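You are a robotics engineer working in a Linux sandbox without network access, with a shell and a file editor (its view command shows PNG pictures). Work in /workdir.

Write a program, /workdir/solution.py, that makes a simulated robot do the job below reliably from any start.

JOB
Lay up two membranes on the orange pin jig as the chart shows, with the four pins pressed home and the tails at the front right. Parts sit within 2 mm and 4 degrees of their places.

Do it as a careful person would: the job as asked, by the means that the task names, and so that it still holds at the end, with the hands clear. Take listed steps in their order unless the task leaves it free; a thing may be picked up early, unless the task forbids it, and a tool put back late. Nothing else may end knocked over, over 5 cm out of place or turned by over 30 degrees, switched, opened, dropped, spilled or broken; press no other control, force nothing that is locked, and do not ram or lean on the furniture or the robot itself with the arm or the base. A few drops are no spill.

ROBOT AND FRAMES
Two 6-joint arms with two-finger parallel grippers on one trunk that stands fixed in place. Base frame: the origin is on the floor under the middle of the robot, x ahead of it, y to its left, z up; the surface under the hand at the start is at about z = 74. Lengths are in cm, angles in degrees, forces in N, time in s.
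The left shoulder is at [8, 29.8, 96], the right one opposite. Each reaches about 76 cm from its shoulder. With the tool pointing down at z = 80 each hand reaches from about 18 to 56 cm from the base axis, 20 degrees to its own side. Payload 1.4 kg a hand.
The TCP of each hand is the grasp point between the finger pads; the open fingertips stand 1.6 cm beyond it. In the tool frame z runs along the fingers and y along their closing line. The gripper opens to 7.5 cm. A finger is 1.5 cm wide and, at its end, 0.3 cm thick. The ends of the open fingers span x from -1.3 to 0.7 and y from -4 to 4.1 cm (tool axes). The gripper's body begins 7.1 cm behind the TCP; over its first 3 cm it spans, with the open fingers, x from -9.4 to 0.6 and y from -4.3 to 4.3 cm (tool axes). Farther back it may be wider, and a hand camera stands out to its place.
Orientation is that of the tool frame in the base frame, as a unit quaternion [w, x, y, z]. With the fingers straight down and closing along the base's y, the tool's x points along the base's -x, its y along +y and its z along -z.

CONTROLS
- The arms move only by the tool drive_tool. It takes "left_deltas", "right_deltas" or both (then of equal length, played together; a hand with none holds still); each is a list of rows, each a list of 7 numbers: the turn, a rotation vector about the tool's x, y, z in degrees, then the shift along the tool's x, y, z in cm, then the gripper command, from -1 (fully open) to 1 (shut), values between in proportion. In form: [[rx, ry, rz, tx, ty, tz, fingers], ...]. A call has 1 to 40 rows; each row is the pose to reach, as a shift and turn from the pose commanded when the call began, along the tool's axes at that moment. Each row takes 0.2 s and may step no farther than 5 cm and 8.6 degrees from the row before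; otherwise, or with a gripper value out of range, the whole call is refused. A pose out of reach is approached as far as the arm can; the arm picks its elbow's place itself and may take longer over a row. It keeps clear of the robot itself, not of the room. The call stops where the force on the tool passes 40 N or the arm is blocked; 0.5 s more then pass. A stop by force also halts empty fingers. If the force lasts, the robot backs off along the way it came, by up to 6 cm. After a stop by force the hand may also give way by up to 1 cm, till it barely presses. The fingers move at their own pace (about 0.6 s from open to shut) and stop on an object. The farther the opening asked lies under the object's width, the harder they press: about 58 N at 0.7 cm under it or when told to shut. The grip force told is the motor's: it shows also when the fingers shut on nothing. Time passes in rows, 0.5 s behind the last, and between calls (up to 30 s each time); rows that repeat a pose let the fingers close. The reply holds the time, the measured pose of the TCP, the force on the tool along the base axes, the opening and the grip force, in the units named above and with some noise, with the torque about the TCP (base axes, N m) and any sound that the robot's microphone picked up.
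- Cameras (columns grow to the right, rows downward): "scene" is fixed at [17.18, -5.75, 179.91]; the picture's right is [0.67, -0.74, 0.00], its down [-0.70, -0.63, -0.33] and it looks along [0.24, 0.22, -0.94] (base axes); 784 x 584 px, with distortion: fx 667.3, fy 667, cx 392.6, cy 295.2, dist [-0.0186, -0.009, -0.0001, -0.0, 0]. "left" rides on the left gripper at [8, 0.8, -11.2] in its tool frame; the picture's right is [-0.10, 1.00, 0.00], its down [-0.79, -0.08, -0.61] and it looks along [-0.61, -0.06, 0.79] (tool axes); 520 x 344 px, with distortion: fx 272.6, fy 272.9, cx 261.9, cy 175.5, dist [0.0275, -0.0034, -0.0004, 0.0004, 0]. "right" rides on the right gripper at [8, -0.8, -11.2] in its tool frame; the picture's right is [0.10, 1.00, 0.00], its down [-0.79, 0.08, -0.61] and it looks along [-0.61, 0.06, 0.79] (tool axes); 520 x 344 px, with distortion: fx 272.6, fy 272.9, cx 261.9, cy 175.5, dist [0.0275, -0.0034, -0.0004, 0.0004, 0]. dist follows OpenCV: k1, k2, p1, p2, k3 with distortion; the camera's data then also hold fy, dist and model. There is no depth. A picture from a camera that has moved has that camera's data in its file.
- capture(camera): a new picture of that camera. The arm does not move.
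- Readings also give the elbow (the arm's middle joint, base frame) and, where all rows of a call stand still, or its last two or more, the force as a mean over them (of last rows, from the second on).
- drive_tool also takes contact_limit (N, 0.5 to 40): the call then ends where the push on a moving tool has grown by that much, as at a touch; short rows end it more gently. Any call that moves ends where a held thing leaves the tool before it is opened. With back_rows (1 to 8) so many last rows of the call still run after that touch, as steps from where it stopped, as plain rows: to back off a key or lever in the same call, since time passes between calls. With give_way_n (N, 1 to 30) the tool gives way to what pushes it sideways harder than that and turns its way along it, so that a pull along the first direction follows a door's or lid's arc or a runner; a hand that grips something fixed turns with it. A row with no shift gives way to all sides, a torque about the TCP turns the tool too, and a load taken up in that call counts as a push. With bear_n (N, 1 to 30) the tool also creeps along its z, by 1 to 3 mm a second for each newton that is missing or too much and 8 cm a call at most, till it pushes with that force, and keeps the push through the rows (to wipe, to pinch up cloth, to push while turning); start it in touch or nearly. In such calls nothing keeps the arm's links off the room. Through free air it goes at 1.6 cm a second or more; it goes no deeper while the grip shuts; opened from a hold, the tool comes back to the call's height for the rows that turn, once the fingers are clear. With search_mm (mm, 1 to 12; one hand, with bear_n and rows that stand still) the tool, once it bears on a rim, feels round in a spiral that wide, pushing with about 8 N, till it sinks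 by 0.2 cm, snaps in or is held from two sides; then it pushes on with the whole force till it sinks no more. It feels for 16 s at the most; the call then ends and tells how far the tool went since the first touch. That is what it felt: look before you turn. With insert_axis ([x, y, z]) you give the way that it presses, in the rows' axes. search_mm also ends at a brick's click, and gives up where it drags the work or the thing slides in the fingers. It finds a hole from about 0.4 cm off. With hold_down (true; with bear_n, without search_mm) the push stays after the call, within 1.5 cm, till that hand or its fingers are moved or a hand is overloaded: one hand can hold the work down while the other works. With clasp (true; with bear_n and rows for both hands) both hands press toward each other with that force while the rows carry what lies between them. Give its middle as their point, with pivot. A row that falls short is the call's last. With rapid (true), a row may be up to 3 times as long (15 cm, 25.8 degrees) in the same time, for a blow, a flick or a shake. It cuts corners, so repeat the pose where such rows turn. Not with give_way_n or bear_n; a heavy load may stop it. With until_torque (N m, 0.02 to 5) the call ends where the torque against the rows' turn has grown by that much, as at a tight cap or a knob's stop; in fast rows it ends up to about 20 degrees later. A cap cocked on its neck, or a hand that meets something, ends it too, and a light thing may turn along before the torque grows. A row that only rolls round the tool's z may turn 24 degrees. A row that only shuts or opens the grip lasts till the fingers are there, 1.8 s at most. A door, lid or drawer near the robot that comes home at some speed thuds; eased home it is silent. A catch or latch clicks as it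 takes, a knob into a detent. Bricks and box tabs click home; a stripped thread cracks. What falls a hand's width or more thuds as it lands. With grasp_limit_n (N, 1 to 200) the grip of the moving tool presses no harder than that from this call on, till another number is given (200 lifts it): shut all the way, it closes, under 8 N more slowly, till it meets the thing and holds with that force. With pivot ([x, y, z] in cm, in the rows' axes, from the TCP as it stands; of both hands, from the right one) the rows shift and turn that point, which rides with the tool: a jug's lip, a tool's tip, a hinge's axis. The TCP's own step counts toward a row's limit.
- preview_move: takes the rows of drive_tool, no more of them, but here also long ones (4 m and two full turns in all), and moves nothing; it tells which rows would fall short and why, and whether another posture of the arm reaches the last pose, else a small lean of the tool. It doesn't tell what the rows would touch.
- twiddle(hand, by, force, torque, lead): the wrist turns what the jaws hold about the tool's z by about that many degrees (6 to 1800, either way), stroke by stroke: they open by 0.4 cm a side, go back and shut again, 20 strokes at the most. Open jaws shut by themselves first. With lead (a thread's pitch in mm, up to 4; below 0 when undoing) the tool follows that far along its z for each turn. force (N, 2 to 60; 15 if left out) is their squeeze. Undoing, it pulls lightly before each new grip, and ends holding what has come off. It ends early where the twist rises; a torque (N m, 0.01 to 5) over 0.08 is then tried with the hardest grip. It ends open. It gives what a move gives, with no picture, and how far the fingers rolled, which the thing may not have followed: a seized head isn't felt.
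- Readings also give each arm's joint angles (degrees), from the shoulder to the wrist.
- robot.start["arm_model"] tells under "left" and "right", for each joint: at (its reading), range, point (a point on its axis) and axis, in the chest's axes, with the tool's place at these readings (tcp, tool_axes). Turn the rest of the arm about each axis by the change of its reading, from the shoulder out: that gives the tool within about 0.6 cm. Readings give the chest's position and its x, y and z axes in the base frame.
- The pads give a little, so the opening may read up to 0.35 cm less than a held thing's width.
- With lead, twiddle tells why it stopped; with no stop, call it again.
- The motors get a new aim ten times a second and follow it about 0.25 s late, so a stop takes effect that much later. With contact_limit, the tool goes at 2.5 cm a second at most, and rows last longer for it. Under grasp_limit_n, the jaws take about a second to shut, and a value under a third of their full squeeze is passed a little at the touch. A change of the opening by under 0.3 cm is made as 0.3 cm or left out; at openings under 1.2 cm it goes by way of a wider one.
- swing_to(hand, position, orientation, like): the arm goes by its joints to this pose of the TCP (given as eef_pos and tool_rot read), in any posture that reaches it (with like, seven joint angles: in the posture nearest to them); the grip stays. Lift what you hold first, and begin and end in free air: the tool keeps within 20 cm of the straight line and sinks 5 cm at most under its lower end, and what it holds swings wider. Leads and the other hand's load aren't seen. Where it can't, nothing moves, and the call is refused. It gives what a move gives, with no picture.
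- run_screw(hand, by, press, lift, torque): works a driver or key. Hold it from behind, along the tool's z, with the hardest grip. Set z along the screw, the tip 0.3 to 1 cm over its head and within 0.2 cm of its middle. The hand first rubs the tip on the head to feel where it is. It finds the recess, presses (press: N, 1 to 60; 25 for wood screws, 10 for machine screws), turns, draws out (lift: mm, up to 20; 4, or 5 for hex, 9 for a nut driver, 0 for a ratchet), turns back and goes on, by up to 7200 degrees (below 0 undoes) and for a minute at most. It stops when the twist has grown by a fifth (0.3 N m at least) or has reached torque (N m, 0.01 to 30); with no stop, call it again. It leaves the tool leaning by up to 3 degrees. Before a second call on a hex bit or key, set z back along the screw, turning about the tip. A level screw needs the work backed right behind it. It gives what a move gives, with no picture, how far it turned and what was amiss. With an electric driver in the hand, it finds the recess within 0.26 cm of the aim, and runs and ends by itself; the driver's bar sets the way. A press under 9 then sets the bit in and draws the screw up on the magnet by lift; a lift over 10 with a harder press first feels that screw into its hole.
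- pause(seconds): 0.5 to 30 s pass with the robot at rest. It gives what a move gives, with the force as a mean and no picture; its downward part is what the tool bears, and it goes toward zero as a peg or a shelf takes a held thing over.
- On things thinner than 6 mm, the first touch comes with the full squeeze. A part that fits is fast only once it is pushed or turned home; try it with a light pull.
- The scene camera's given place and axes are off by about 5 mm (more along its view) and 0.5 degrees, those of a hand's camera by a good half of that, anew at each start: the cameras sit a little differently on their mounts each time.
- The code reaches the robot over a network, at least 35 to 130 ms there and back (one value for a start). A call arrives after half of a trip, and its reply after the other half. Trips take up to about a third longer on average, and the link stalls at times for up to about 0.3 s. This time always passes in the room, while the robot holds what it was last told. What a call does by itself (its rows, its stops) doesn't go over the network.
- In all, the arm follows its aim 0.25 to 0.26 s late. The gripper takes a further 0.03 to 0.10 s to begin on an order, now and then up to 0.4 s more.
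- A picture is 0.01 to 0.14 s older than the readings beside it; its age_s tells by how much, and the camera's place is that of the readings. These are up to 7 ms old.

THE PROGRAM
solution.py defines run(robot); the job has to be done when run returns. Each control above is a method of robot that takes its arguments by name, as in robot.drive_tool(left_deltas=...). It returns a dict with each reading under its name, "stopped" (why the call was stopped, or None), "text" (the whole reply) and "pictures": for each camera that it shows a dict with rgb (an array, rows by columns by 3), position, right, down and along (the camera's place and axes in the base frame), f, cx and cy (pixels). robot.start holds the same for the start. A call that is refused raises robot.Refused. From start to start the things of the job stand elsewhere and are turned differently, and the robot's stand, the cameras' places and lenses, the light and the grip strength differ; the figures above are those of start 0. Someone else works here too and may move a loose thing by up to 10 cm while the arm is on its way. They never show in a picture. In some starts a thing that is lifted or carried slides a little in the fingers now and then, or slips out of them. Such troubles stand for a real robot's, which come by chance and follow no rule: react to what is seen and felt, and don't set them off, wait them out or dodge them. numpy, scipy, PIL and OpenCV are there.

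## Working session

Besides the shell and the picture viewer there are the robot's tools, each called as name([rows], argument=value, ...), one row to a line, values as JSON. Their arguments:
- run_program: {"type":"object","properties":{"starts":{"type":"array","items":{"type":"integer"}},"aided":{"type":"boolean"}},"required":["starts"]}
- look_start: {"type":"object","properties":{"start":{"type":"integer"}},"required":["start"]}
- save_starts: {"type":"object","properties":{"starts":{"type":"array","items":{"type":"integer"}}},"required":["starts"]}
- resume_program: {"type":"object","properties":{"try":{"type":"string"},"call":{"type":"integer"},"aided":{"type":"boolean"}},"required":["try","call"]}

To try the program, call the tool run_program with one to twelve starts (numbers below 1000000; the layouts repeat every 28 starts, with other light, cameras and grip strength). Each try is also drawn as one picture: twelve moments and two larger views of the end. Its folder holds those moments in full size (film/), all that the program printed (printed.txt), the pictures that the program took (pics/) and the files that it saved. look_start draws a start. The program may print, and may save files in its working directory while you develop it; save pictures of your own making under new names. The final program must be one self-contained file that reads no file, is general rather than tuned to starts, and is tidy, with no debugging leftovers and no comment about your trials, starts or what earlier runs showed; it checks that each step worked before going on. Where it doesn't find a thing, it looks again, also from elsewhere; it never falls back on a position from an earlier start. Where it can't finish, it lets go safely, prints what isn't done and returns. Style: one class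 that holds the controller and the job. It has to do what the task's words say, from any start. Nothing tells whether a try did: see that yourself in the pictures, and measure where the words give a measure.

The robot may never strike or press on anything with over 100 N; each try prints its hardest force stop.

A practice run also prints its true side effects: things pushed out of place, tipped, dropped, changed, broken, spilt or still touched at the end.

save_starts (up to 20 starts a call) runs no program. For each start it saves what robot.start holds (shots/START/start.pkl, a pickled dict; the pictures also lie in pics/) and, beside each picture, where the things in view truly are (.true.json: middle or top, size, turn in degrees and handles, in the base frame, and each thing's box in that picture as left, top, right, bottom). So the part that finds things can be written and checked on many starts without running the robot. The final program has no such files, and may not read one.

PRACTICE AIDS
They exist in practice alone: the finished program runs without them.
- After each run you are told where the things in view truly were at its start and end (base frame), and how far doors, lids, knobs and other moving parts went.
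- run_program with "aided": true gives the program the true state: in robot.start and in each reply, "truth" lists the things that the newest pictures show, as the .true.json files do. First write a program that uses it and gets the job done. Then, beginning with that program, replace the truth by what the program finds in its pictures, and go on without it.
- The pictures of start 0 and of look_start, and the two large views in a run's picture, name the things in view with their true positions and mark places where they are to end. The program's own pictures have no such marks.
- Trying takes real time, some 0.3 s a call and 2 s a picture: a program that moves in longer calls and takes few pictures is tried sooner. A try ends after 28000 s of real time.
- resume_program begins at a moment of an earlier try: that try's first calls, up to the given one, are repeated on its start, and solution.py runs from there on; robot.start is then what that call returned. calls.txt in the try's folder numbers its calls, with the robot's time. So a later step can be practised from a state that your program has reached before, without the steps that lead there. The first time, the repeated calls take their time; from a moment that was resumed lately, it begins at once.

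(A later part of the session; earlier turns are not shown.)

```bash
cd /workdir; ls runs | tail -8; cat rep.py; cat show.py; awk '$1>=100 && $1<=260' runs/026_start21/out.txt | cut -c1-220 | head -190
```

```text
024_start21
024_start25
025_start2
025_start21
025_start25
026_start2
026_start21
026_start25
"""python3 rep.py RUN : a digest of each try"""
import sys,glob,re,numpy as np
for f in sorted(glob.glob('/workdir/runs/%03d_start*'%int(sys.argv[1])),key=lambda f:int(f.split('start')[1])):
    L=open(f+'/out.txt').read().split('\n'); print('==',f.split('/')[-1],L[-2])
    pins=[];line=''
    for l in L:
        w=l.split()
        if len(w)<2: continue
        if w[1:3]==['pin','plan']: pins.append(w[5][0]+':')
        elif w[1]=='over': pins[-1]+='o'
        elif w[1]=='pecked': pins[-1]+='.'
        elif w[1]=='pressed': pins[-1]+='S' if w[2]=='True' else 'p'
    print('  pins',' '.join(pins))
    looks=0
    for l in L:
        w=l.split()
        if len(w)<2: continue
        if w[1]=='holes': looks+=1; last=l[l.index('['):]
        if w[1:3]==['film','plan']: print('  ',l.replace('film plan ',''),end='' ); looks=0; last=''
        elif w[1]=='laid': print(' | looks',looks,re.sub(r' +',' ',last),'->',w[4],re.sub(r' +',' ',l[l.rindex('['):]))
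        elif w[1] in('slipped','empty','stray','hung','haul','pull','ease','stroke') or 'failed' in l or 'not seen' in l or l.startswith(('Not','Trace')) or ('#' in l and not re.search('snap|click|search|sank|bear|felt',l)): print('\n    !',l[:200],end='')
    print()
# python3 show.py RUN[_START] cols scale [crop x0,y0,x1,y1] idx...
import sys,pickle,glob,numpy as np,cv2
def folder(run):
    a=str(run).split('_'); return glob.glob(f'/workdir/runs/{int(a[0]):03d}_start{a[1] if len(a)>1 else "*"}')[0]
def load(run,notes=False):
    L=pickle.load(open(folder(run)+'/log2.pkl','rb'))
    for n,k,r in L[0]:
        for p in r.get('pictures',{}).values(): p['rgb']=cv2.imdecode(p['rgb'],-1)
    return L if notes else L[0]
def grid(ims,cols,out='/workdir/pics/a.png'):
    h=max(i.shape[0] for i in ims); w=max(i.shape[1] for i in ims)
    M=np.zeros((h*((len(ims)+cols-1)//cols),w*cols,3),np.uint8)
    for k,i in enumerate(ims): M[h*(k//cols):h*(k//cols)+i.shape[0],w*(k%cols):w*(k%cols)+i.shape[1]]=i
    cv2.imwrite(out,M[...,::-1])
if __name__=='__main__':
    L=load(sys.argv[1]); cols=int(sys.argv[2]); sc=float(sys.argv[3]); a=sys.argv[4:]; crop=None
    if ',' in a[0]: crop=list(map(int,a.pop(0).split(',')))
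    ims=[]
    for i in a:
        if ':' in i: r,i=i.split(':'); L=load(r)
        i=int(i)
        while L[i][0]!='capture': i+=1
        im=np.array(list(L[i][2]['pictures'].values())[0]['rgb'])
        if crop: im=im[crop[1]:crop[3],crop[0]:crop[2]]
        im=cv2.resize(im,None,fx=sc,fy=sc,interpolation=cv2.INTER_CUBIC if sc>=1 else cv2.INTER_AREA); cv2.putText(im,str(i),(3,16),0,.55,(255,255,0),2); ims.append(im)
    grid(ims,cols)
101 measure left jig fit 1.00 n 275 [1.   1.   0.97 0.  ] tilt 0.1 d [ 0.   -0.   -0.01] moved [-0.1   0.02  0.  ] 0.1 at [54.4  18.89 75.2 ] -89
103 measure left jig fit 1.00 n 280 [1.   1.   0.97 0.  ] tilt 0.0 d [ 0.   -0.   -0.04] moved [ 0.01 -0.    0.  ] -0.0 at [54.4  18.88 75.2 ] -89
105 measure left jig fit 1.00 n 280 [1.   1.   0.97 0.  ] tilt 0.1 d [-0.    0.    0.04] moved [-0.06  0.02  0.  ] -0.0 at [54.42 18.94 75.2 ] -89
105 over bush [0. 0.] [0.   0.07 0.47]
107 measure left jig fit 1.00 n 281 [1. 1. 1. 0.] tilt 0.1 d [0.   0.   0.04] moved [ 0.06 -0.03  0.  ] -0.0 at [54.38 18.88 75.2 ] -89
107 pecked [-0.01  0.02 -0.16] [1.1, -0.6, 4.0]
109 measure left jig fit 1.00 n 272 [1.   1.   0.97 0.  ] tilt 0.1 d [0.   0.   0.04] moved [-0.03 -0.03  0.  ] 0.0 at [54.35 18.91 75.2 ] -89
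109 pressed True [-0.01  0.02 -1.01]
111 ease rest [-3.72 -2.15] 5.080671776631318
111 stroke green left [-0.   -5.    0.25] [-4.33 -2.5 ] 1.2
114 measure left green fit 0.95 n 221 [0.86 1.   1.   0.  ] tilt 1.3 d [0. 0. 0.] moved [-0.01 -0.19  0.15] -0.3 at [51.36 52.82 76.2 ] -73
116 measure left green fit 0.93 n 168 [0.82 1.   1.   0.  ] tilt 1.5 d [0. 0. 0.] moved [ 0.01 -0.05  0.  ] -0.1 at [51.32 52.79 76.21] -74
118 measure left green fit 0.92 n 143 [0.81 1.   1.   0.  ] tilt 1.4 d [0. 0. 0.] moved [-0.03 -0.02 -0.02] -0.1 at [51.29 52.82 76.19] -74
120 measure left green fit 0.93 n 144 [0.82 1.   1.   0.  ] tilt 1.3 d [0. 0. 0.] moved [-0.07 -0.04 -0.05] 0.1 at [51.23 52.87 76.14] -74
122 measure left green fit 0.92 n 143 [0.81 1.   1.   0.  ] tilt 1.3 d [0. 0. 0.] moved [-0.06 -0.02 -0.02] 0.1 at [51.19 52.92 76.12] -73
122 approached 4 0.06 0.21 [ 0.22 -0.35  0.01] False [-5.6, -3.7, 4.1]
124   force [4.2, 2.2, 14.3]
126 measure left green fit 0.92 n 147 [0.81 1.   1.   0.  ] tilt 1.6 d [0. 0. 0.] moved [ 0.63 -2.77  0.21] 0.1 at [48.71 51.52 76.28] -73
126 pull [-2.48 -1.4   0.16] 0.1
126 film plan green left 1 (0, 180, 0, 0) False 3.5
129 measure left green fit 1.00 n 192 [1. 1. 1. 0.] tilt 1.4 d [0. 0. 0.] moved [-0.1  -0.42 -0.05] 0.4 at [48.28 51.5  76.21] -73
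131 measure left green fit 1.00 n 200 [1. 1. 1. 0.] tilt 1.3 d [0. 0. 0.] moved [-0.02 -0.09  0.  ] 0.1 at [48.19 51.49 76.22] -73
133 measure left green fit 1.00 n 201 [1. 1. 1. 0.] tilt 1.0 d [0. 0. 0.] moved [0.08 0.   0.03] -0.1 at [48.22 51.41 76.24] -73
133 approached 2 -0.05 0.13 [ 0.44  0.05 -0.13] False [0.2, 0.9, 2.2]
135 load green fit 0.99 [1.   0.99 1.   0.  ] [-0.02 -0.01  0.16] [-0.03  0.04  0.25]
139 load green fit 0.99 [1.   0.99 1.   0.  ] [-0.01  0.   -0.01] [0.24 0.07 0.01]
139 measure left jig fit 0.99 n 138 [1.   1.   0.83 0.  ] tilt 0.5 d [0.   0.   0.08] moved [-0.05 -0.31  0.  ] 0.4 at [54.04 18.96 75.2 ] -89
139 holes [0.27 0.49 5.02 0.27 0.29 5.2 ]
141 load green fit 1.00 [1. 1. 1. 0.] [-0.01 -0.   -0.03] [-0.52  0.17 -0.01]
141 measure left jig fit 0.98 n 129 [1.  1.  0.8 0. ] tilt 0.2 d [ 0.    0.   -0.02] moved [ 0.05 -0.04  0.  ] -0.1 at [54.   18.91 75.2 ] -89
141 holes [-0.11 -0.05  2.83 -0.11  0.05  2.8 ]
143 load green fit 0.99 [0.95 1.   1.   0.  ] [ 0. -0. -0.] [ 0.21 -0.09 -0.  ]
143 measure left jig fit 0.99 n 134 [1.  1.  0.8 0. ] tilt 0.6 d [-0.    0.   -0.12] moved [ 0.02 -0.03  0.  ] -0.1 at [53.97 18.89 75.2 ] -89
143 holes [-0.13 -0.02  1.87 -0.13  0.08  1.91]
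145 load green fit 0.99 [0.98 1.   1.   0.  ] [0.01 0.   0.03] [ 0.2  -0.06  0.01]
145 measure left jig fit 0.98 n 129 [1.  1.  0.7 0. ] tilt 0.6 d [ 0. -0.  0.] moved [-0.03  0.1   0.  ] 0.2 at [54.07 18.93 75.2 ] -89
145 holes [-0.12 -0.15  3.82 -0.12 -0.05  3.82]
147 load green fit 0.99 [0.97 1.   1.   0.  ] [-0.01 -0.   -0.02] [-0.21  0.12 -0.01]
147 measure left jig fit 0.98 n 127 [1.  1.  0.7 0. ] tilt 0.2 d [0.  0.  0.1] moved [-0.01 -0.06  0.  ] -0.1 at [54.01 18.94 75.2 ] -89
147 holes [-0.12  0.1   3.24 -0.12  0.07  3.2 ]
149 load green fit 1.00 [1. 1. 1. 0.] [-0.  0. -0.] [-0.14  0.    0.  ]
149 measure left jig fit 0.98 n 133 [1.  1.  0.7 0. ] tilt 0.3 d [ 0.    0.   -0.06] moved [ 0.14 -0.03  0.  ] -0.2 at [53.98 18.8  75.2 ] -89
149 holes [-0.13 -0.    2.6  -0.13 -0.05  2.52]
151 load green fit 0.99 [0.95 1.   1.   0.  ] [-0. -0. -0.] [ 0.11 -0.07 -0.01]
151 measure left jig fit 0.99 n 134 [1.  1.  0.8 0. ] tilt 0.4 d [ 0.   -0.   -0.05] moved [ 0.04 -0.01  0.  ] 0.0 at [53.97 18.76 75.2 ] -89
151 holes [-0.1  -0.    1.9  -0.1   0.04  1.98]
153 load green fit 0.99 [0.98 1.   1.   0.  ] [0.01 0.   0.02] [ 0.28 -0.06  0.  ]
153 measure left jig fit 0.98 n 129 [1.  1.  0.7 0. ] tilt 0.4 d [ 0.    0.   -0.04] moved [0.01 0.04 0.  ] 0.1 at [54.01 18.75 75.2 ] -89
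153 holes [-0.08 -0.06  3.82 -0.08 -0.02  3.86]
155 load green fit 0.99 [0.98 1.   1.   0.  ] [-0. -0. -0.] [0.01 0.01 0.01]
155 measure left jig fit 0.98 n 131 [1.  1.  0.8 0. ] tilt 0.2 d [0.   0.   0.18] moved [ 0.06 -0.04  0.  ] -0.1 at [53.97 18.69 75.2 ] -89
155 holes [-0.03  0.06  3.31 -0.03  0.11  3.37]
157 load green fit 1.00 [1. 1. 1. 0.] [-0.01  0.   -0.02] [-0.38  0.14 -0.02]
157 measure left jig fit 0.97 n 128 [0.94 1.   0.7  0.  ] tilt 0.1 d [-0.   -0.    0.01] moved [-0.03 -0.04  0.  ] -0.0 at [53.94 18.72 75.2 ] -89
157 holes [-0.03  0.05  2.63 -0.03  0.11  2.64]
159 load green fit 0.99 [0.95 1.   1.   0.  ] [ 0. -0.  0.] [ 0.17 -0.01  0.02]
159 measure left jig fit 1.00 n 138 [1. 1. 1. 0.] tilt 0.6 d [-0.    0.   -0.14] moved [-0.02  0.01  0.  ] -0.0 at [53.95 18.74 75.2 ] -89
159 holes [-0.04  0.05  1.88 -0.04  0.    1.93]
161 load green fit 0.99 [0.98 1.   1.   0.  ] [0.01 0.   0.02] [ 0.26 -0.14 -0.01]
161 measure left jig fit 0.98 n 129 [1.  1.  0.7 0. ] tilt 0.6 d [ 0.  0. -0.] moved [0.05 0.04 0.  ] -0.1 at [53.99 18.68 75.2 ] -89
161 holes [-0.01 -0.04  3.87 -0.01 -0.11  3.87]
163 load green fit 0.99 [0.97 1.   1.   0.  ] [-0.   -0.   -0.01] [-0.27  0.09  0.  ]
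163 measure left jig fit 0.97 n 127 [1.  1.  0.6 0. ] tilt 0.1 d [0.   0.   0.12] moved [-0.04 -0.02  0.  ] 0.1 at [53.96 18.72 75.2 ] -89
163 holes [0.02 0.1  3.34 0.02 0.03 3.36]
165 load green fit 1.00 [1. 1. 1. 0.] [-0.   -0.   -0.01] [-0.14  0.07  0.01]
165 measure left jig fit 0.98 n 133 [1.  1.  0.7 0. ] tilt 0.3 d [ 0.    0.   -0.07] moved [ 0.04 -0.02  0.  ] -0.1 at [53.94 18.68 75.2 ] -89
165 holes [0.07 0.   2.62 0.07 0.02 2.55]
167 load green fit 1.00 [1. 1. 1. 0.] [-0. -0. -0.] [ 0.22 -0.03 -0.01]
167 measure left jig fit 0.99 n 138 [1.  1.  0.8 0. ] tilt 0.2 d [-0.    0.   -0.04] moved [-0.09  0.05  0.  ] 0.1 at [53.99 18.77 75.2 ] -89
167 holes [ 0.08 -0.11  1.9   0.08 -0.09  1.9 ]
169 load green fit 0.99 [0.98 1.   1.   0.  ] [0.01 0.   0.02] [ 0.16 -0.13  0.  ]
169 measure left jig fit 0.98 n 134 [1.  1.  0.7 0. ] tilt 0.3 d [ 0.    0.   -0.02] moved [0.01 0.02 0.  ] 0.0 at [54.01 18.76 75.2 ] -89
169 holes [ 0.1  -0.17  3.89  0.1  -0.16  3.91]
173 load green fit 0.94 [1.   0.97 0.56 0.  ] [-0.    0.   -0.01] [-0.44  0.02  0.01]
173 measure left jig fit 1.00 n 178 [1. 1. 1. 0.] tilt 0.6 d [ 0.    0.   -0.15] moved [0.   0.23 0.  ] -0.2 at [54.23 18.76 75.2 ] -89
175 load green fit 1.00 [1. 1. 1. 0.] [0.01 0.   0.02] [ 0.5  -0.02 -0.03]
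175 measure left jig fit 0.99 n 140 [1.   1.   0.83 0.  ] tilt 0.5 d [0.   0.   0.21] moved [-0.21 -0.19  0.  ] 0.4 at [54.04 18.97 75.2 ] -89
175 holes [ 0.4   0.39  5.22  0.4  -0.01  5.4 ]
177 load green fit 0.96 [0.83 1.   1.   0.  ] [-0.01  0.   -0.01] [-0.12  0.07  0.01]
177 measure left jig fit 0.98 n 130 [1.  1.  0.8 0. ] tilt 0.2 d [ 0.   -0.    0.01] moved [ 0.09 -0.07  0.  ] -0.1 at [53.98 18.88 75.2 ] -89
177 holes [-0.01  0.12  2.79 -0.01  0.23  2.87]
179 load green fit 1.00 [1. 1. 1. 0.] [-0.   -0.   -0.01] [-0.23  0.06 -0.  ]
179 measure left jig fit 0.97 n 132 [1.  1.  0.6 0. ] tilt 0.3 d [ 0.    0.   -0.12] moved [0.11 0.04 0.  ] -0.2 at [54.02 18.77 75.2 ] -89
179 holes [-0.21 -0.33  2.21 -0.22 -0.21  2.11]
181 load green fit 0.93 [0.68 1.   1.   0.  ] [0.   0.   0.01] [ 0.17 -0.07  0.02]
181 measure left jig fit 0.98 n 126 [1.  1.  0.7 0. ] tilt 0.2 d [ 0.   -0.    0.03] moved [ 0.04 -0.03  0.  ] -0.0 at [53.99 18.73 75.2 ] -89
181 holes [-0.15  0.09  2.68 -0.15  0.15  2.65]
183 load green fit 0.90 [0.56 1.   1.   0.  ] [-0.  0. -0.] [ 0.14  0.01 -0.02]
183 measure left jig fit 0.97 n 125 [0.93 1.   0.7  0.  ] tilt 0.2 d [0.   0.   0.16] moved [ 0.04 -0.04  0.  ] -0.1 at [53.95 18.69 75.2 ] -89
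183 holes [0.01 0.19 2.58 0.01 0.18 2.55]
185 load green fit 0.99 [0.97 1.   1.   0.  ] [-0.   -0.   -0.01] [-0.2   0.04  0.01]
185 measure left jig fit 0.96 n 133 [1.  1.  0.5 0. ] tilt 0.4 d [ 0.    0.   -0.12] moved [-0.07  0.    0.  ] 0.1 at [53.95 18.75 75.2 ] -89
185 holes [-0.   -0.04  1.91 -0.   -0.05  1.89]
187 load green fit 0.99 [0.98 1.   1.   0.  ] [0.01 0.   0.02] [ 0.14 -0.11  0.01]
187 measure left jig fit 0.98 n 129 [1.  1.  0.7 0. ] tilt 0.6 d [ 0.    0.   -0.03] moved [-0.04  0.07  0.  ] 0.1 at [54.02 18.8  75.2 ] -89
187 holes [ 0.04 -0.03  3.81  0.04 -0.06  3.74]
189 load green fit 0.98 [0.9 1.  1.  0. ] [0.   0.   0.01] [ 0.4  -0.14 -0.01]
189 measure left jig fit 0.97 n 131 [1.  1.  0.6 0. ] tilt 0.2 d [0.   0.   0.17] moved [-0.03 -0.04  0.  ] 0.1 at [53.98 18.83 75.2 ] -89
189 holes [ 0.05 -0.04  3.26  0.05 -0.05  3.32]
191 load green fit 1.00 [1. 1. 1. 0.] [-0.01 -0.   -0.03] [-0.74  0.3   0.01]
191 measure left jig fit 0.98 n 128 [1.  1.  0.7 0. ] tilt 0.2 d [ 0.    0.   -0.07] moved [-0.01  0.01  0.  ] -0.1 at [53.99 18.85 75.2 ] -89
191 holes [0.05 0.07 2.59 0.05 0.07 2.56]
193 load green fit 1.00 [1. 1. 1. 0.] [-0. -0. -0.] [ 0.26 -0.03 -0.01]
193 measure left jig fit 0.98 n 136 [1.  1.  0.7 0. ] tilt 0.4 d [ 0.    0.   -0.09] moved [-0.    0.02  0.  ] 0.1 at [54.   18.85 75.2 ] -89
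193 holes [ 0.04 -0.15  1.91  0.04 -0.18  1.92]
195 load green fit 0.99 [0.97 1.   1.   0.  ] [0.   0.   0.01] [-0.13 -0.03 -0.  ]
195 measure left jig fit 0.97 n 132 [1.  1.  0.6 0. ] tilt 0.4 d [0.   0.   0.03] moved [-0.03  0.05  0.  ] -0.0 at [54.06 18.87 75.2 ] -89
195 holes [ 0.04 -0.23  3.91  0.04 -0.24  3.91]
197 load green fit 1.00 [1. 1. 1. 0.] [0. 0. 0.] [ 0.08 -0.   -0.01]
197 measure left jig fit 0.97 n 130 [1.  1.  0.6 0. ] tilt 0.0 d [0.   0.   0.13] moved [-0.07 -0.04  0.  ] 0.1 at [54.02 18.94 75.2 ] -89
197 holes [0.07 0.06 3.19 0.07 0.04 3.2 ]
199 load green fit 0.99 [0.97 1.   1.   0.  ] [-0.01 -0.   -0.02] [-0.37  0.11  0.01]
199 measure left jig fit 0.98 n 129 [1.  1.  0.8 0. ] tilt 0.0 d [ 0.    0.   -0.01] moved [0.01 0.   0.  ] 0.0 at [54.02 18.94 75.2 ] -89
199 holes [0.03 0.13 2.69 0.03 0.13 2.71]
201 load green fit 0.99 [0.95 1.   1.   0.  ] [ 0.   -0.    0.01] [ 0.27 -0.05  0.02]
201 measure left jig fit 0.99 n 135 [1.  1.  0.8 0. ] tilt 0.7 d [ 0.   -0.   -0.12] moved [ 0.02 -0.02  0.  ] -0.1 at [54.   18.92 75.2 ] -89
201 holes [-0.    0.02  1.89 -0.    0.04  1.96]
203 load green fit 0.99 [0.98 1.   1.   0.  ] [0.01 0.   0.02] [ 0.25 -0.14 -0.  ]
203 measure left jig fit 0.98 n 129 [1.  1.  0.7 0. ] tilt 0.7 d [ 0.   -0.    0.05] moved [-0.02  0.05  0.  ] 0.1 at [54.05 18.94 75.2 ] -89
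203 holes [-0.03 -0.17  3.86 -0.03 -0.16  3.93]
205 load green fit 0.99 [0.97 1.   1.   0.  ] [-0.    0.   -0.01] [-0.14  0.07 -0.02]
205 measure left jig fit 0.98 n 127 [1.  1.  0.7 0. ] tilt 0.1 d [0.   0.   0.09] moved [ 0.07 -0.04  0.  ] -0.2 at [54.02 18.87 75.2 ] -89
205 holes [-0.06  0.11  3.26 -0.06  0.13  3.27]
209 load green fit 0.92 [0.97 0.95 0.56 0.  ] [-0. -0. -0.] [-0.08 -0.03  0.04]
209 measure left jig fit 1.00 n 174 [1. 1. 1. 0.] tilt 0.7 d [ 0.    0.   -0.22] moved [0.09 0.22 0.  ] -0.2 at [54.24 18.78 75.2 ] -89
211 load green fit 0.99 [1.   0.99 1.   0.  ] [0.01 0.01 0.02] [ 0.19 -0.05 -0.04]
211 measure left jig fit 0.98 n 137 [1.  1.  0.7 0. ] tilt 0.4 d [ 0.  -0.   0.1] moved [-0.18 -0.17  0.  ] 0.5 at [54.07 18.96 75.2 ] -89
211 holes [ 0.5   0.21  5.13  0.49 -0.14  5.34]
213 load green fit 0.91 [0.59 1.   1.   0.  ] [-0.01 -0.   -0.01] [-0.01  0.04  0.  ]
213 measure left jig fit 0.98 n 129 [1.  1.  0.7 0. ] tilt 0.1 d [-0.    0.    0.09] moved [ 0.04 -0.07  0.  ] -0.1 at [54.   18.92 75.2 ] -89
213 holes [-0.    0.09  2.86 -0.    0.09  2.86]
215 load green fit 0.99 [0.95 1.   1.   0.  ] [-0.   -0.   -0.02] [-0.22  0.08  0.  ]
215 measure left jig fit 0.99 n 134 [1.  1.  0.8 0. ] tilt 0.6 d [ 0.   -0.   -0.09] moved [ 0.07 -0.04  0.  ] -0.1 at [53.97 18.85 75.2 ] -89
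215 holes [-0.03  0.07  1.91 -0.03  0.1   1.96]
217 load green fit 0.99 [0.98 1.   1.   0.  ] [0.01 0.   0.02] [ 0.22 -0.09  0.01]
217 measure left jig fit 0.97 n 127 [1.  1.  0.6 0. ] tilt 0.8 d [ 0.    0.   -0.01] moved [-0.05  0.07  0.  ] 0.0 at [54.04 18.9  75.2 ] -89
217 holes [-0.01 -0.01  3.74 -0.01  0.01  3.74]
219 load green fit 0.99 [0.97 1.   1.   0.  ] [-0.   -0.   -0.01] [-0.19  0.08 -0.02]
219 measure left jig fit 0.98 n 131 [1.  1.  0.8 0. ] tilt 0.2 d [0.   0.   0.11] moved [-0.01 -0.02  0.  ] -0.0 at [54.01 18.92 75.2 ] -89
219 holes [-0.01  0.05  3.29 -0.01  0.08  3.3 ]
221 load green fit 0.99 [0.97 1.   1.   0.  ] [-0. -0. -0.] [-0.14  0.04  0.01]
221 measure left jig fit 0.97 n 139 [1.  1.  0.6 0. ] tilt 0.5 d [ 0.    0.   -0.09] moved [ 0.02 -0.02  0.  ] 0.0 at [53.99 18.9  75.2 ] -89
221 holes [-0.04 -0.04  2.5  -0.04 -0.02  2.48]
223 load green fit 0.99 [0.97 1.   1.   0.  ] [-0.   -0.   -0.01] [ 0.17 -0.03  0.02]
223 measure left jig fit 0.97 n 133 [1.  1.  0.6 0. ] tilt 0.1 d [ 0.    0.   -0.05] moved [-0.02  0.02  0.  ] 0.0 at [54.01 18.92 75.2 ] -89
223 holes [-0.06 -0.07  1.91 -0.06 -0.02  1.95]
225 load green fit 0.99 [0.98 1.   1.   0.  ] [0.01 0.   0.02] [ 0.17 -0.09 -0.02]
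225 measure left jig fit 0.98 n 129 [1.  1.  0.7 0. ] tilt 0.5 d [0.   0.   0.03] moved [-0.01  0.06  0.  ] -0.0 at [54.07 18.94 75.2 ] -89
225 holes [-0.06 -0.06  4.   -0.06 -0.01  4.08]
227 load green fit 0.99 [0.98 1.   1.   0.  ] [-0.   -0.   -0.01] [-0.14  0.04 -0.  ]
227 measure left jig fit 0.98 n 127 [1.  1.  0.7 0. ] tilt 0.1 d [0.   0.   0.08] moved [ 0.07 -0.07  0.  ] -0.1 at [54.   18.86 75.2 ] -89
227 holes [-0.06  0.06  3.17 -0.06  0.02  3.17]
229 load green fit 0.99 [0.97 1.   1.   0.  ] [-0.01 -0.   -0.02] [-0.22  0.13  0.02]
229 measure left jig fit 0.97 n 126 [1.  1.  0.6 0. ] tilt 0.0 d [ 0.  0. -0.] moved [ 0.08 -0.04  0.  ] -0.2 at [53.97 18.78 75.2 ] -89
229 holes [-0.07  0.08  2.7  -0.07  0.06  2.67]
231 load green fit 0.99 [0.97 1.   1.   0.  ] [0. 0. 0.] [ 0.16 -0.06 -0.02]
231 measure left jig fit 0.99 n 139 [1.  1.  0.8 0. ] tilt 0.5 d [ 0.    0.   -0.04] moved [ 0.06 -0.01  0.  ] 0.1 at [53.96 18.73 75.2 ] -89
231 holes [-0.08  0.08  2.04 -0.08  0.05  2.05]
233 load green fit 0.99 [0.98 1.   1.   0.  ] [0.01 0.   0.02] [ 0.22 -0.1   0.  ]
233 measure left jig fit 0.97 n 128 [1.  1.  0.6 0. ] tilt 0.6 d [ 0.    0.   -0.03] moved [ 0.    0.03 -0.  ] -0.1 at [53.99 18.72 75.2 ] -89
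233 holes [-0.06  0.01  3.89 -0.06 -0.02  3.88]
235 load green fit 0.98 [0.93 1.   1.   0.  ] [-0.01 -0.   -0.01] [-0.21  0.1  -0.01]
235 measure left jig fit 0.97 n 130 [1.  1.  0.6 0. ] tilt 0.0 d [0.  0.  0.1] moved [ 0.04 -0.06  0.  ] -0.0 at [53.93 18.68 75.2 ] -89
235 holes [-0.05 -0.07  3.27 -0.05 -0.01  3.27]
237 load green fit 0.99 [0.95 1.   1.   0.  ] [-0.   -0.   -0.01] [-0.1   0.01  0.01]
237 measure left jig fit 0.97 n 126 [1.  1.  0.6 0. ] tilt 0.2 d [ 0.    0.   -0.05] moved [-0.02  0.03  0.  ] -0.0 at [53.96 18.7  75.2 ] -89
237 holes [0.01 0.01 2.54 0.01 0.09 2.56]
239 load green fit 0.99 [0.95 1.   1.   0.  ] [-0. -0. -0.] [ 0.09 -0.02  0.02]
239 measure left jig fit 0.99 n 136 [1.  1.  0.8 0. ] tilt 0.4 d [ 0.    0.   -0.05] moved [-0.03  0.01  0.  ] 0.1 at [53.96 18.73 75.2 ] -89
239 holes [-0.   -0.01  1.93 -0.   -0.02  1.93]
241 load green fit 0.99 [0.98 1.   1.   0.  ] [0.01 0.   0.02] [ 0.25 -0.12 -0.02]
241 measure left jig fit 0.98 n 128 [1.  1.  0.7 0. ] tilt 0.5 d [ 0.    0.   -0.02] moved [-0.1   0.09  0.  ] 0.1 at [54.05 18.83 75.2 ] -89
241 holes [0.05 0.08 3.93 0.05 0.03 3.89]
245 load green fit 0.94 [0.97 0.97 0.62 0.  ] [-0.01 -0.   -0.02] [-0.48  0.01  0.04]
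245 measure left jig fit 1.00 n 179 [1. 1. 1. 0.] tilt 0.5 d [ 0.    0.   -0.12] moved [0.1  0.19 0.  ] -0.3 at [54.24 18.73 75.2 ] -89
249 load green fit 0.99 [1.   0.99 1.   0.  ] [ 0.01 -0.    0.03] [ 0.13 -0.03 -0.04]
255 measure left green fit 1.00 n 243 [1. 1. 1. 0.] tilt 1.2 d [0. 0. 0.] moved [0.1  0.46 0.87] -0.6 at [48.73 51.61 76.07] -73
255 film plan green left 1 (0, 180, 0, 0) True 3.4
257 measure left green fit 1.00 n 199 [1. 1. 1. 0.] tilt 1.0 d [0. 0. 0.] moved [-0.1  -0.34  0.08] 0.5 at [48.37 51.6  76.15] -72
259 measure left green fit 1.00 n 200 [1. 1. 1. 0.] tilt 0.9 d [0. 0. 0.] moved [ 0.01 -0.11 -0.09] -0.1 at [48.27 51.56 76.05] -73
```

```bash
cd /workdir; awk '$1>=260 && $1<=330' runs/026_start21/out.txt | grep -v "load green\|laid?" | cut -c1-200 | head -70; echo ...; awk '$1>=400' runs/026_start21/out.txt | grep -v "load green\|laid?" | cut -c1-200 | tail -40
```

```text
261 measure left green fit 1.00 n 201 [1. 1. 1. 0.] tilt 0.8 d [0. 0. 0.] moved [-0.03 -0.03  0.  ] -0.0 at [48.24 51.59 76.06] -73
261 approached 2 0.01 0.07 [ 0.19 -0.09 -0.16] False [-1.1, 0.0, 2.2]
267 measure left jig fit 0.98 n 141 [1.   1.   0.79 0.  ] tilt 0.6 d [-0.    0.    0.23] moved [-0.21 -0.22  0.  ] 0.6 at [54.01 18.94 75.2 ] -89
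267 holes [0.23 0.49 5.01 0.22 0.25 5.11]
269 measure left jig fit 0.99 n 144 [1.  1.  0.8 0. ] tilt 0.3 d [ 0.    0.   -0.05] moved [ 0.04 -0.01  0.  ] 0.0 at [54.01 18.9  75.2 ] -89
269 holes [ 0.03 -0.11  2.82  0.03 -0.09  2.77]
271 measure left jig fit 0.99 n 140 [1.  1.  0.8 0. ] tilt 0.2 d [ 0.   -0.   -0.03] moved [-0.05 -0.02  0.  ] -0.0 at [53.99 18.94 75.2 ] -89
271 holes [ 0.02 -0.02  1.45  0.02 -0.    1.48]
276 measure left jig fit 0.70 n 299 [1.   0.5  0.94 0.  ] tilt 0.6 d [ 0.    0.   -0.13] moved [0.17 0.23 0.  ] -0.7 at [54.22 18.78 75.2 ] -89
276 laid green fit 0.94 [ 0.09 -0.17 -0.15] 
276 ease rest [-4.15 -1.11] inf
276 stroke green right [ -0.   -13.93   0.25] [-4.83 -1.29] 2.4
279 measure right green fit 0.95 n 105 [0.92 1.   0.96 0.  ] tilt 2.9 d [0. 0. 0.] moved [0.82 1.06 0.51] 0.7 at [ 66.95 -13.23  76.56] -94
281 measure right green fit 0.95 n 55 [0.95 1.   0.94 0.  ] tilt 3.0 d [0. 0. 0.] moved [ 0.09 -0.11 -0.1 ] -0.5 at [ 66.84 -13.32  76.46] -94
283 measure failed right green (np.float64(0.37349397590361444), np.int64(62))
286 measure right green fit 0.99 n 209 [0.96 1.   1.   0.  ] tilt 3.2 d [0. 0. 0.] moved [ 0.39  0.45 -0.33] 0.3 at [ 67.27 -13.75  76.17] -94
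286 ease rest [-4.15 -1.11] inf
286 stroke green right [  0.   -14.91   0.3 ] [-4.83 -1.29] 1.3
289 measure right green fit 1.00 n 185 [1. 1. 1. 0.] tilt 2.0 d [0. 0. 0.] moved [-0.88 -0.55 -0.1 ] -0.1 at [ 66.79 -12.84  76.01] -94
291 measure right green fit 0.99 n 105 [1.   1.   0.94 0.  ] tilt 1.9 d [0. 0. 0.] moved [-0.22 -0.2  -0.02] 0.1 at [ 66.6  -12.61  75.97] -94
293 measure right green fit 1.00 n 55 [1. 1. 1. 0.] tilt 1.3 d [0. 0. 0.] moved [-0.01 -0.13  0.02] -0.0 at [ 66.47 -12.58  75.99] -94
295 measure right green fit 1.00 n 49 [1. 1. 1. 0.] tilt 1.6 d [0. 0. 0.] moved [0.36 0.01 0.09] -0.4 at [ 66.45 -12.94  76.09] -94
297 measure right green fit 1.00 n 48 [1. 1. 1. 0.] tilt 1.3 d [0. 0. 0.] moved [0.08 0.07 0.03] -0.0 at [ 66.52 -13.03  76.12] -94
297 approached 4 -0.21 0.19 [ 0.27 -0.42  0.03] False [5.3, 2.3, 0.3]
299   force [6.2, 4.5, 18.8]
301 measure right green fit 1.00 n 50 [1. 1. 1. 0.] tilt 1.5 d [0. 0. 0.] moved [ 0.75 -2.42 -0.05] 1.1 at [ 64.05 -13.59  76.03] -93
301 pull [-2.47 -0.56 -0.09] 1.1
301 ease rest [-1.71 -0.46] 15.019596175219725
301 stroke green right [ -0.   -14.12   0.3 ] [-2.38 -0.64] 0.5
304 measure right green fit 0.88 n 51 [0.8 1.  1.  0. ] tilt 2.7 d [0. 0. 0.] moved [0.51 0.53 0.14] -0.1 at [ 64.55 -14.13  76.19] -93
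306 measure failed right green (np.float64(0.3719512195121951), np.int64(61))
309 measure right green fit 0.96 n 204 [0.87 1.   1.   0.  ] tilt 3.5 d [0. 0. 0.] moved [ 0.35  0.39 -0.05] 0.5 at [ 64.91 -14.5   76.16] -93
309 ease rest [-1.71 -0.46] 15.757285798143577
309 stroke green right [ -0.   -15.02   0.3 ] [-2.38 -0.64] 0.4
312 measure failed right green (np.float64(0.47317073170731705), np.int64(97))
315 measure right green fit 0.96 n 200 [0.9  0.98 1.   0.  ] tilt 3.6 d [0. 0. 0.] moved [ 0.04 -0.01  0.04] -0.3 at [ 64.9  -14.54  76.2 ] -93
315 film plan green right 0 (5, 180, 28, 10) False 15.7
318 measure right green fit 0.99 n 228 [1.   0.98 1.   0.  ] tilt 4.5 d [0. 0. 0.] moved [0.06 0.75 0.81] -0.0 at [ 65.6  -14.61  77.05] -93
320 measure right green fit 0.97 n 231 [0.99 0.96 0.94 0.  ] tilt 3.6 d [0. 0. 0.] moved [-0.06 -0.65 -0.64] 0.2 at [ 65.   -14.55  76.36] -93
322 measure right green fit 0.87 n 208 [0.94 0.85 0.78 0.  ] tilt 2.9 d [0. 0. 0.] moved [-0.31 -0.32 -0.12] -0.0 at [ 64.7  -14.23  76.21] -93
324 measure right green fit 0.84 n 199 [0.97 0.77 0.75 0.  ] tilt 2.7 d [0. 0. 0.] moved [-0.24 -0.1  -0.03] 0.2 at [ 64.61 -13.98  76.17] -93
326 measure right green fit 0.86 n 205 [0.96 0.81 0.81 0.  ] tilt 2.8 d [0. 0. 0.] moved [-0.05 -0.01 -0.05] 0.1 at [ 64.61 -13.93  76.12] -93
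326 approached 4 0.20 0.44 [ 0.71  1.09 -0.28] False [-10.1, -2.9, 5.4]
...
519 measure left jig fit 0.92 n 130 [0.94 0.   1.   0.9 ] tilt 0.2 d [ 0.    0.   -0.03] moved [ 0.04 -0.11  0.  ] -0.2 at [52.85 18.28 75.2 ] -86
521 measure left jig fit 0.85 n 126 [0.84 0.   0.95 0.83] tilt 0.6 d [0.  0.  0.1] moved [-0.2   0.07  0.  ] 0.2 at [52.9  18.48 75.2 ] -85
523 measure left jig fit 0.82 n 120 [0.65 0.   1.   0.84] tilt 0.5 d [0.   0.   0.06] moved [-0.06  0.06  0.  ] -0.1 at [52.95 18.55 75.2 ] -85
523 approached 2 -0.01 0.18 [ 0.16 -0.62 -0.15] False [-0.7, 0.0, 2.1]
524   force [-1.5, 3.7, -0.4]
526 measure left jig fit 0.89 n 190 [0.96 0.   0.8  0.89] tilt 0.6 d [ 0.    0.   -0.13] moved [ 0.21 -0.06  0.  ] 0.1 at [52.9  18.33 75.2 ] -85
526 pull [-0.05 -0.21  0.  ] 0.1
526 haul [-2.02 -2.95] -4
526 stroke jig left [0.   9.9  0.69] [-3.8  -1.59] 3.2
530 measure left jig fit 1.00 n 61 [1. 0. 0. 1.] tilt 2.3 d [ 0.    0.   -0.36] moved [ 0.52 -0.49  0.  ] 1.6 at [52.45 17.77 75.2 ] -84
532 measure left jig fit 0.93 n 145 [1.  0.  1.  0.9] tilt 2.1 d [0.   0.   0.46] moved [-0.23  0.38  0.  ] -1.7 at [52.81 18.04 75.2 ] -85
534 measure left jig fit 0.83 n 166 [0.13 0.   0.   1.  ] tilt 1.0 d [0.   0.   0.07] moved [-0.26  0.15  0.  ] 0.2 at [52.94 18.31 75.2 ] -85
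536 measure left jig fit 0.79 n 142 [0.   0.   0.   0.99] tilt 0.2 d [ 0.    0.   -0.01] moved [-0.01 -0.02  0.  ] 0.0 at [52.92 18.32 75.2 ] -85
536 approached 3 0.00 0.20 [ 0.25 -0.24  0.  ] False [-9.6, 0.6, 1.6]
537   force [9.6, -1.5, 0.2]
539 measure left jig fit 0.95 n 163 [1.   0.   1.   0.93] tilt 1.1 d [ 0.    0.   -0.17] moved [ 0.34 -1.93  0.  ] -2.1 at [51.03 17.81 75.2 ] -87
539 pull [-1.89 -0.5   0.  ] -2.1
539 haul [-0.15 -2.43] -2
539 stroke jig left [-14.9  -0.    0.9] [ 0.15 -3.2 ] 0.0
543 measure left jig fit 0.92 n 343 [0.47 1.   1.   0.99] tilt 1.9 d [0.   0.   0.21] moved [ 0.13 -0.09  0.  ] -0.2 at [50.95 17.67 75.2 ] -87
545 measure left jig fit 0.90 n 269 [0.44 1.   0.87 0.99] tilt 0.3 d [-0.    0.    0.02] moved [-0.23  0.07  0.  ] 0.3 at [51.01 17.91 75.2 ] -87
547 measure left jig fit 0.91 n 220 [0.44 1.   0.9  1.  ] tilt 0.1 d [ 0.   -0.   -0.07] moved [-0.04 -0.05  0.  ] -0.0 at [50.95 17.94 75.2 ] -87
547 approached 2 0.06 0.11 [-0.06 -0.22  0.29] False [-0.1, -0.7, 1.5]
548   force [-0.5, 4.2, 2.2]
550 measure left jig fit 0.89 n 297 [0.11 1.   0.94 0.99] tilt 0.2 d [ 0.    0.   -0.04] moved [0.58 0.01 0.  ] 0.1 at [50.99 17.37 75.2 ] -87
550 pull [ 0.04 -0.58  0.  ] 0.1
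550 haul [-0.11 -1.98] -2
550 stroke jig left [-14.9  -0.    0.9] [ 0.16 -3.2 ] 0.3
553 measure left jig fit 0.89 n 345 [0.26 1.   0.96 0.99] tilt 0.3 d [0.   0.   0.05] moved [0.09 0.   0.  ] -0.1 at [51.   17.28 75.2 ] -87
555 measure left jig fit 0.90 n 272 [0.37 1.   0.96 0.99] tilt 0.3 d [0.   0.   0.03] moved [ 0.08 -0.08  0.  ] -0.2 at [50.92 17.2  75.2 ] -87
557 measure left jig fit 0.90 n 219 [0.39 1.   0.95 0.99] tilt 0.2 d [ 0.    0.   -0.17] moved [-0.04  0.07  0.  ] -0.0 at [50.99 17.24 75.2 ] -87
559 measure left jig fit 0.89 n 218 [0.38 1.   0.88 1.  ] tilt 0.2 d [-0.    0.    0.11] moved [-0.1  -0.02  0.  ] 0.1 at [50.96 17.33 75.2 ] -87
559 approached 3 0.02 0.18 [ 0.25 -0.24  0.34] False [5.1, 0.6, -0.7]
560   force [-3.3, 2.5, -0.8]
562 measure left jig fit 0.90 n 301 [0.14 1.   0.95 0.99] tilt 0.2 d [ 0.    0.   -0.01] moved [0.51 0.05 0.  ] 0.1 at [51.03 16.82 75.2 ] -87
562 pull [ 0.07 -0.51  0.  ] 0.1
562 haul [-0.16 -1.44] -2
562 ease green [-1.11 -4.15] inf
Not finished: a green film could not be laid
cpu 215
```

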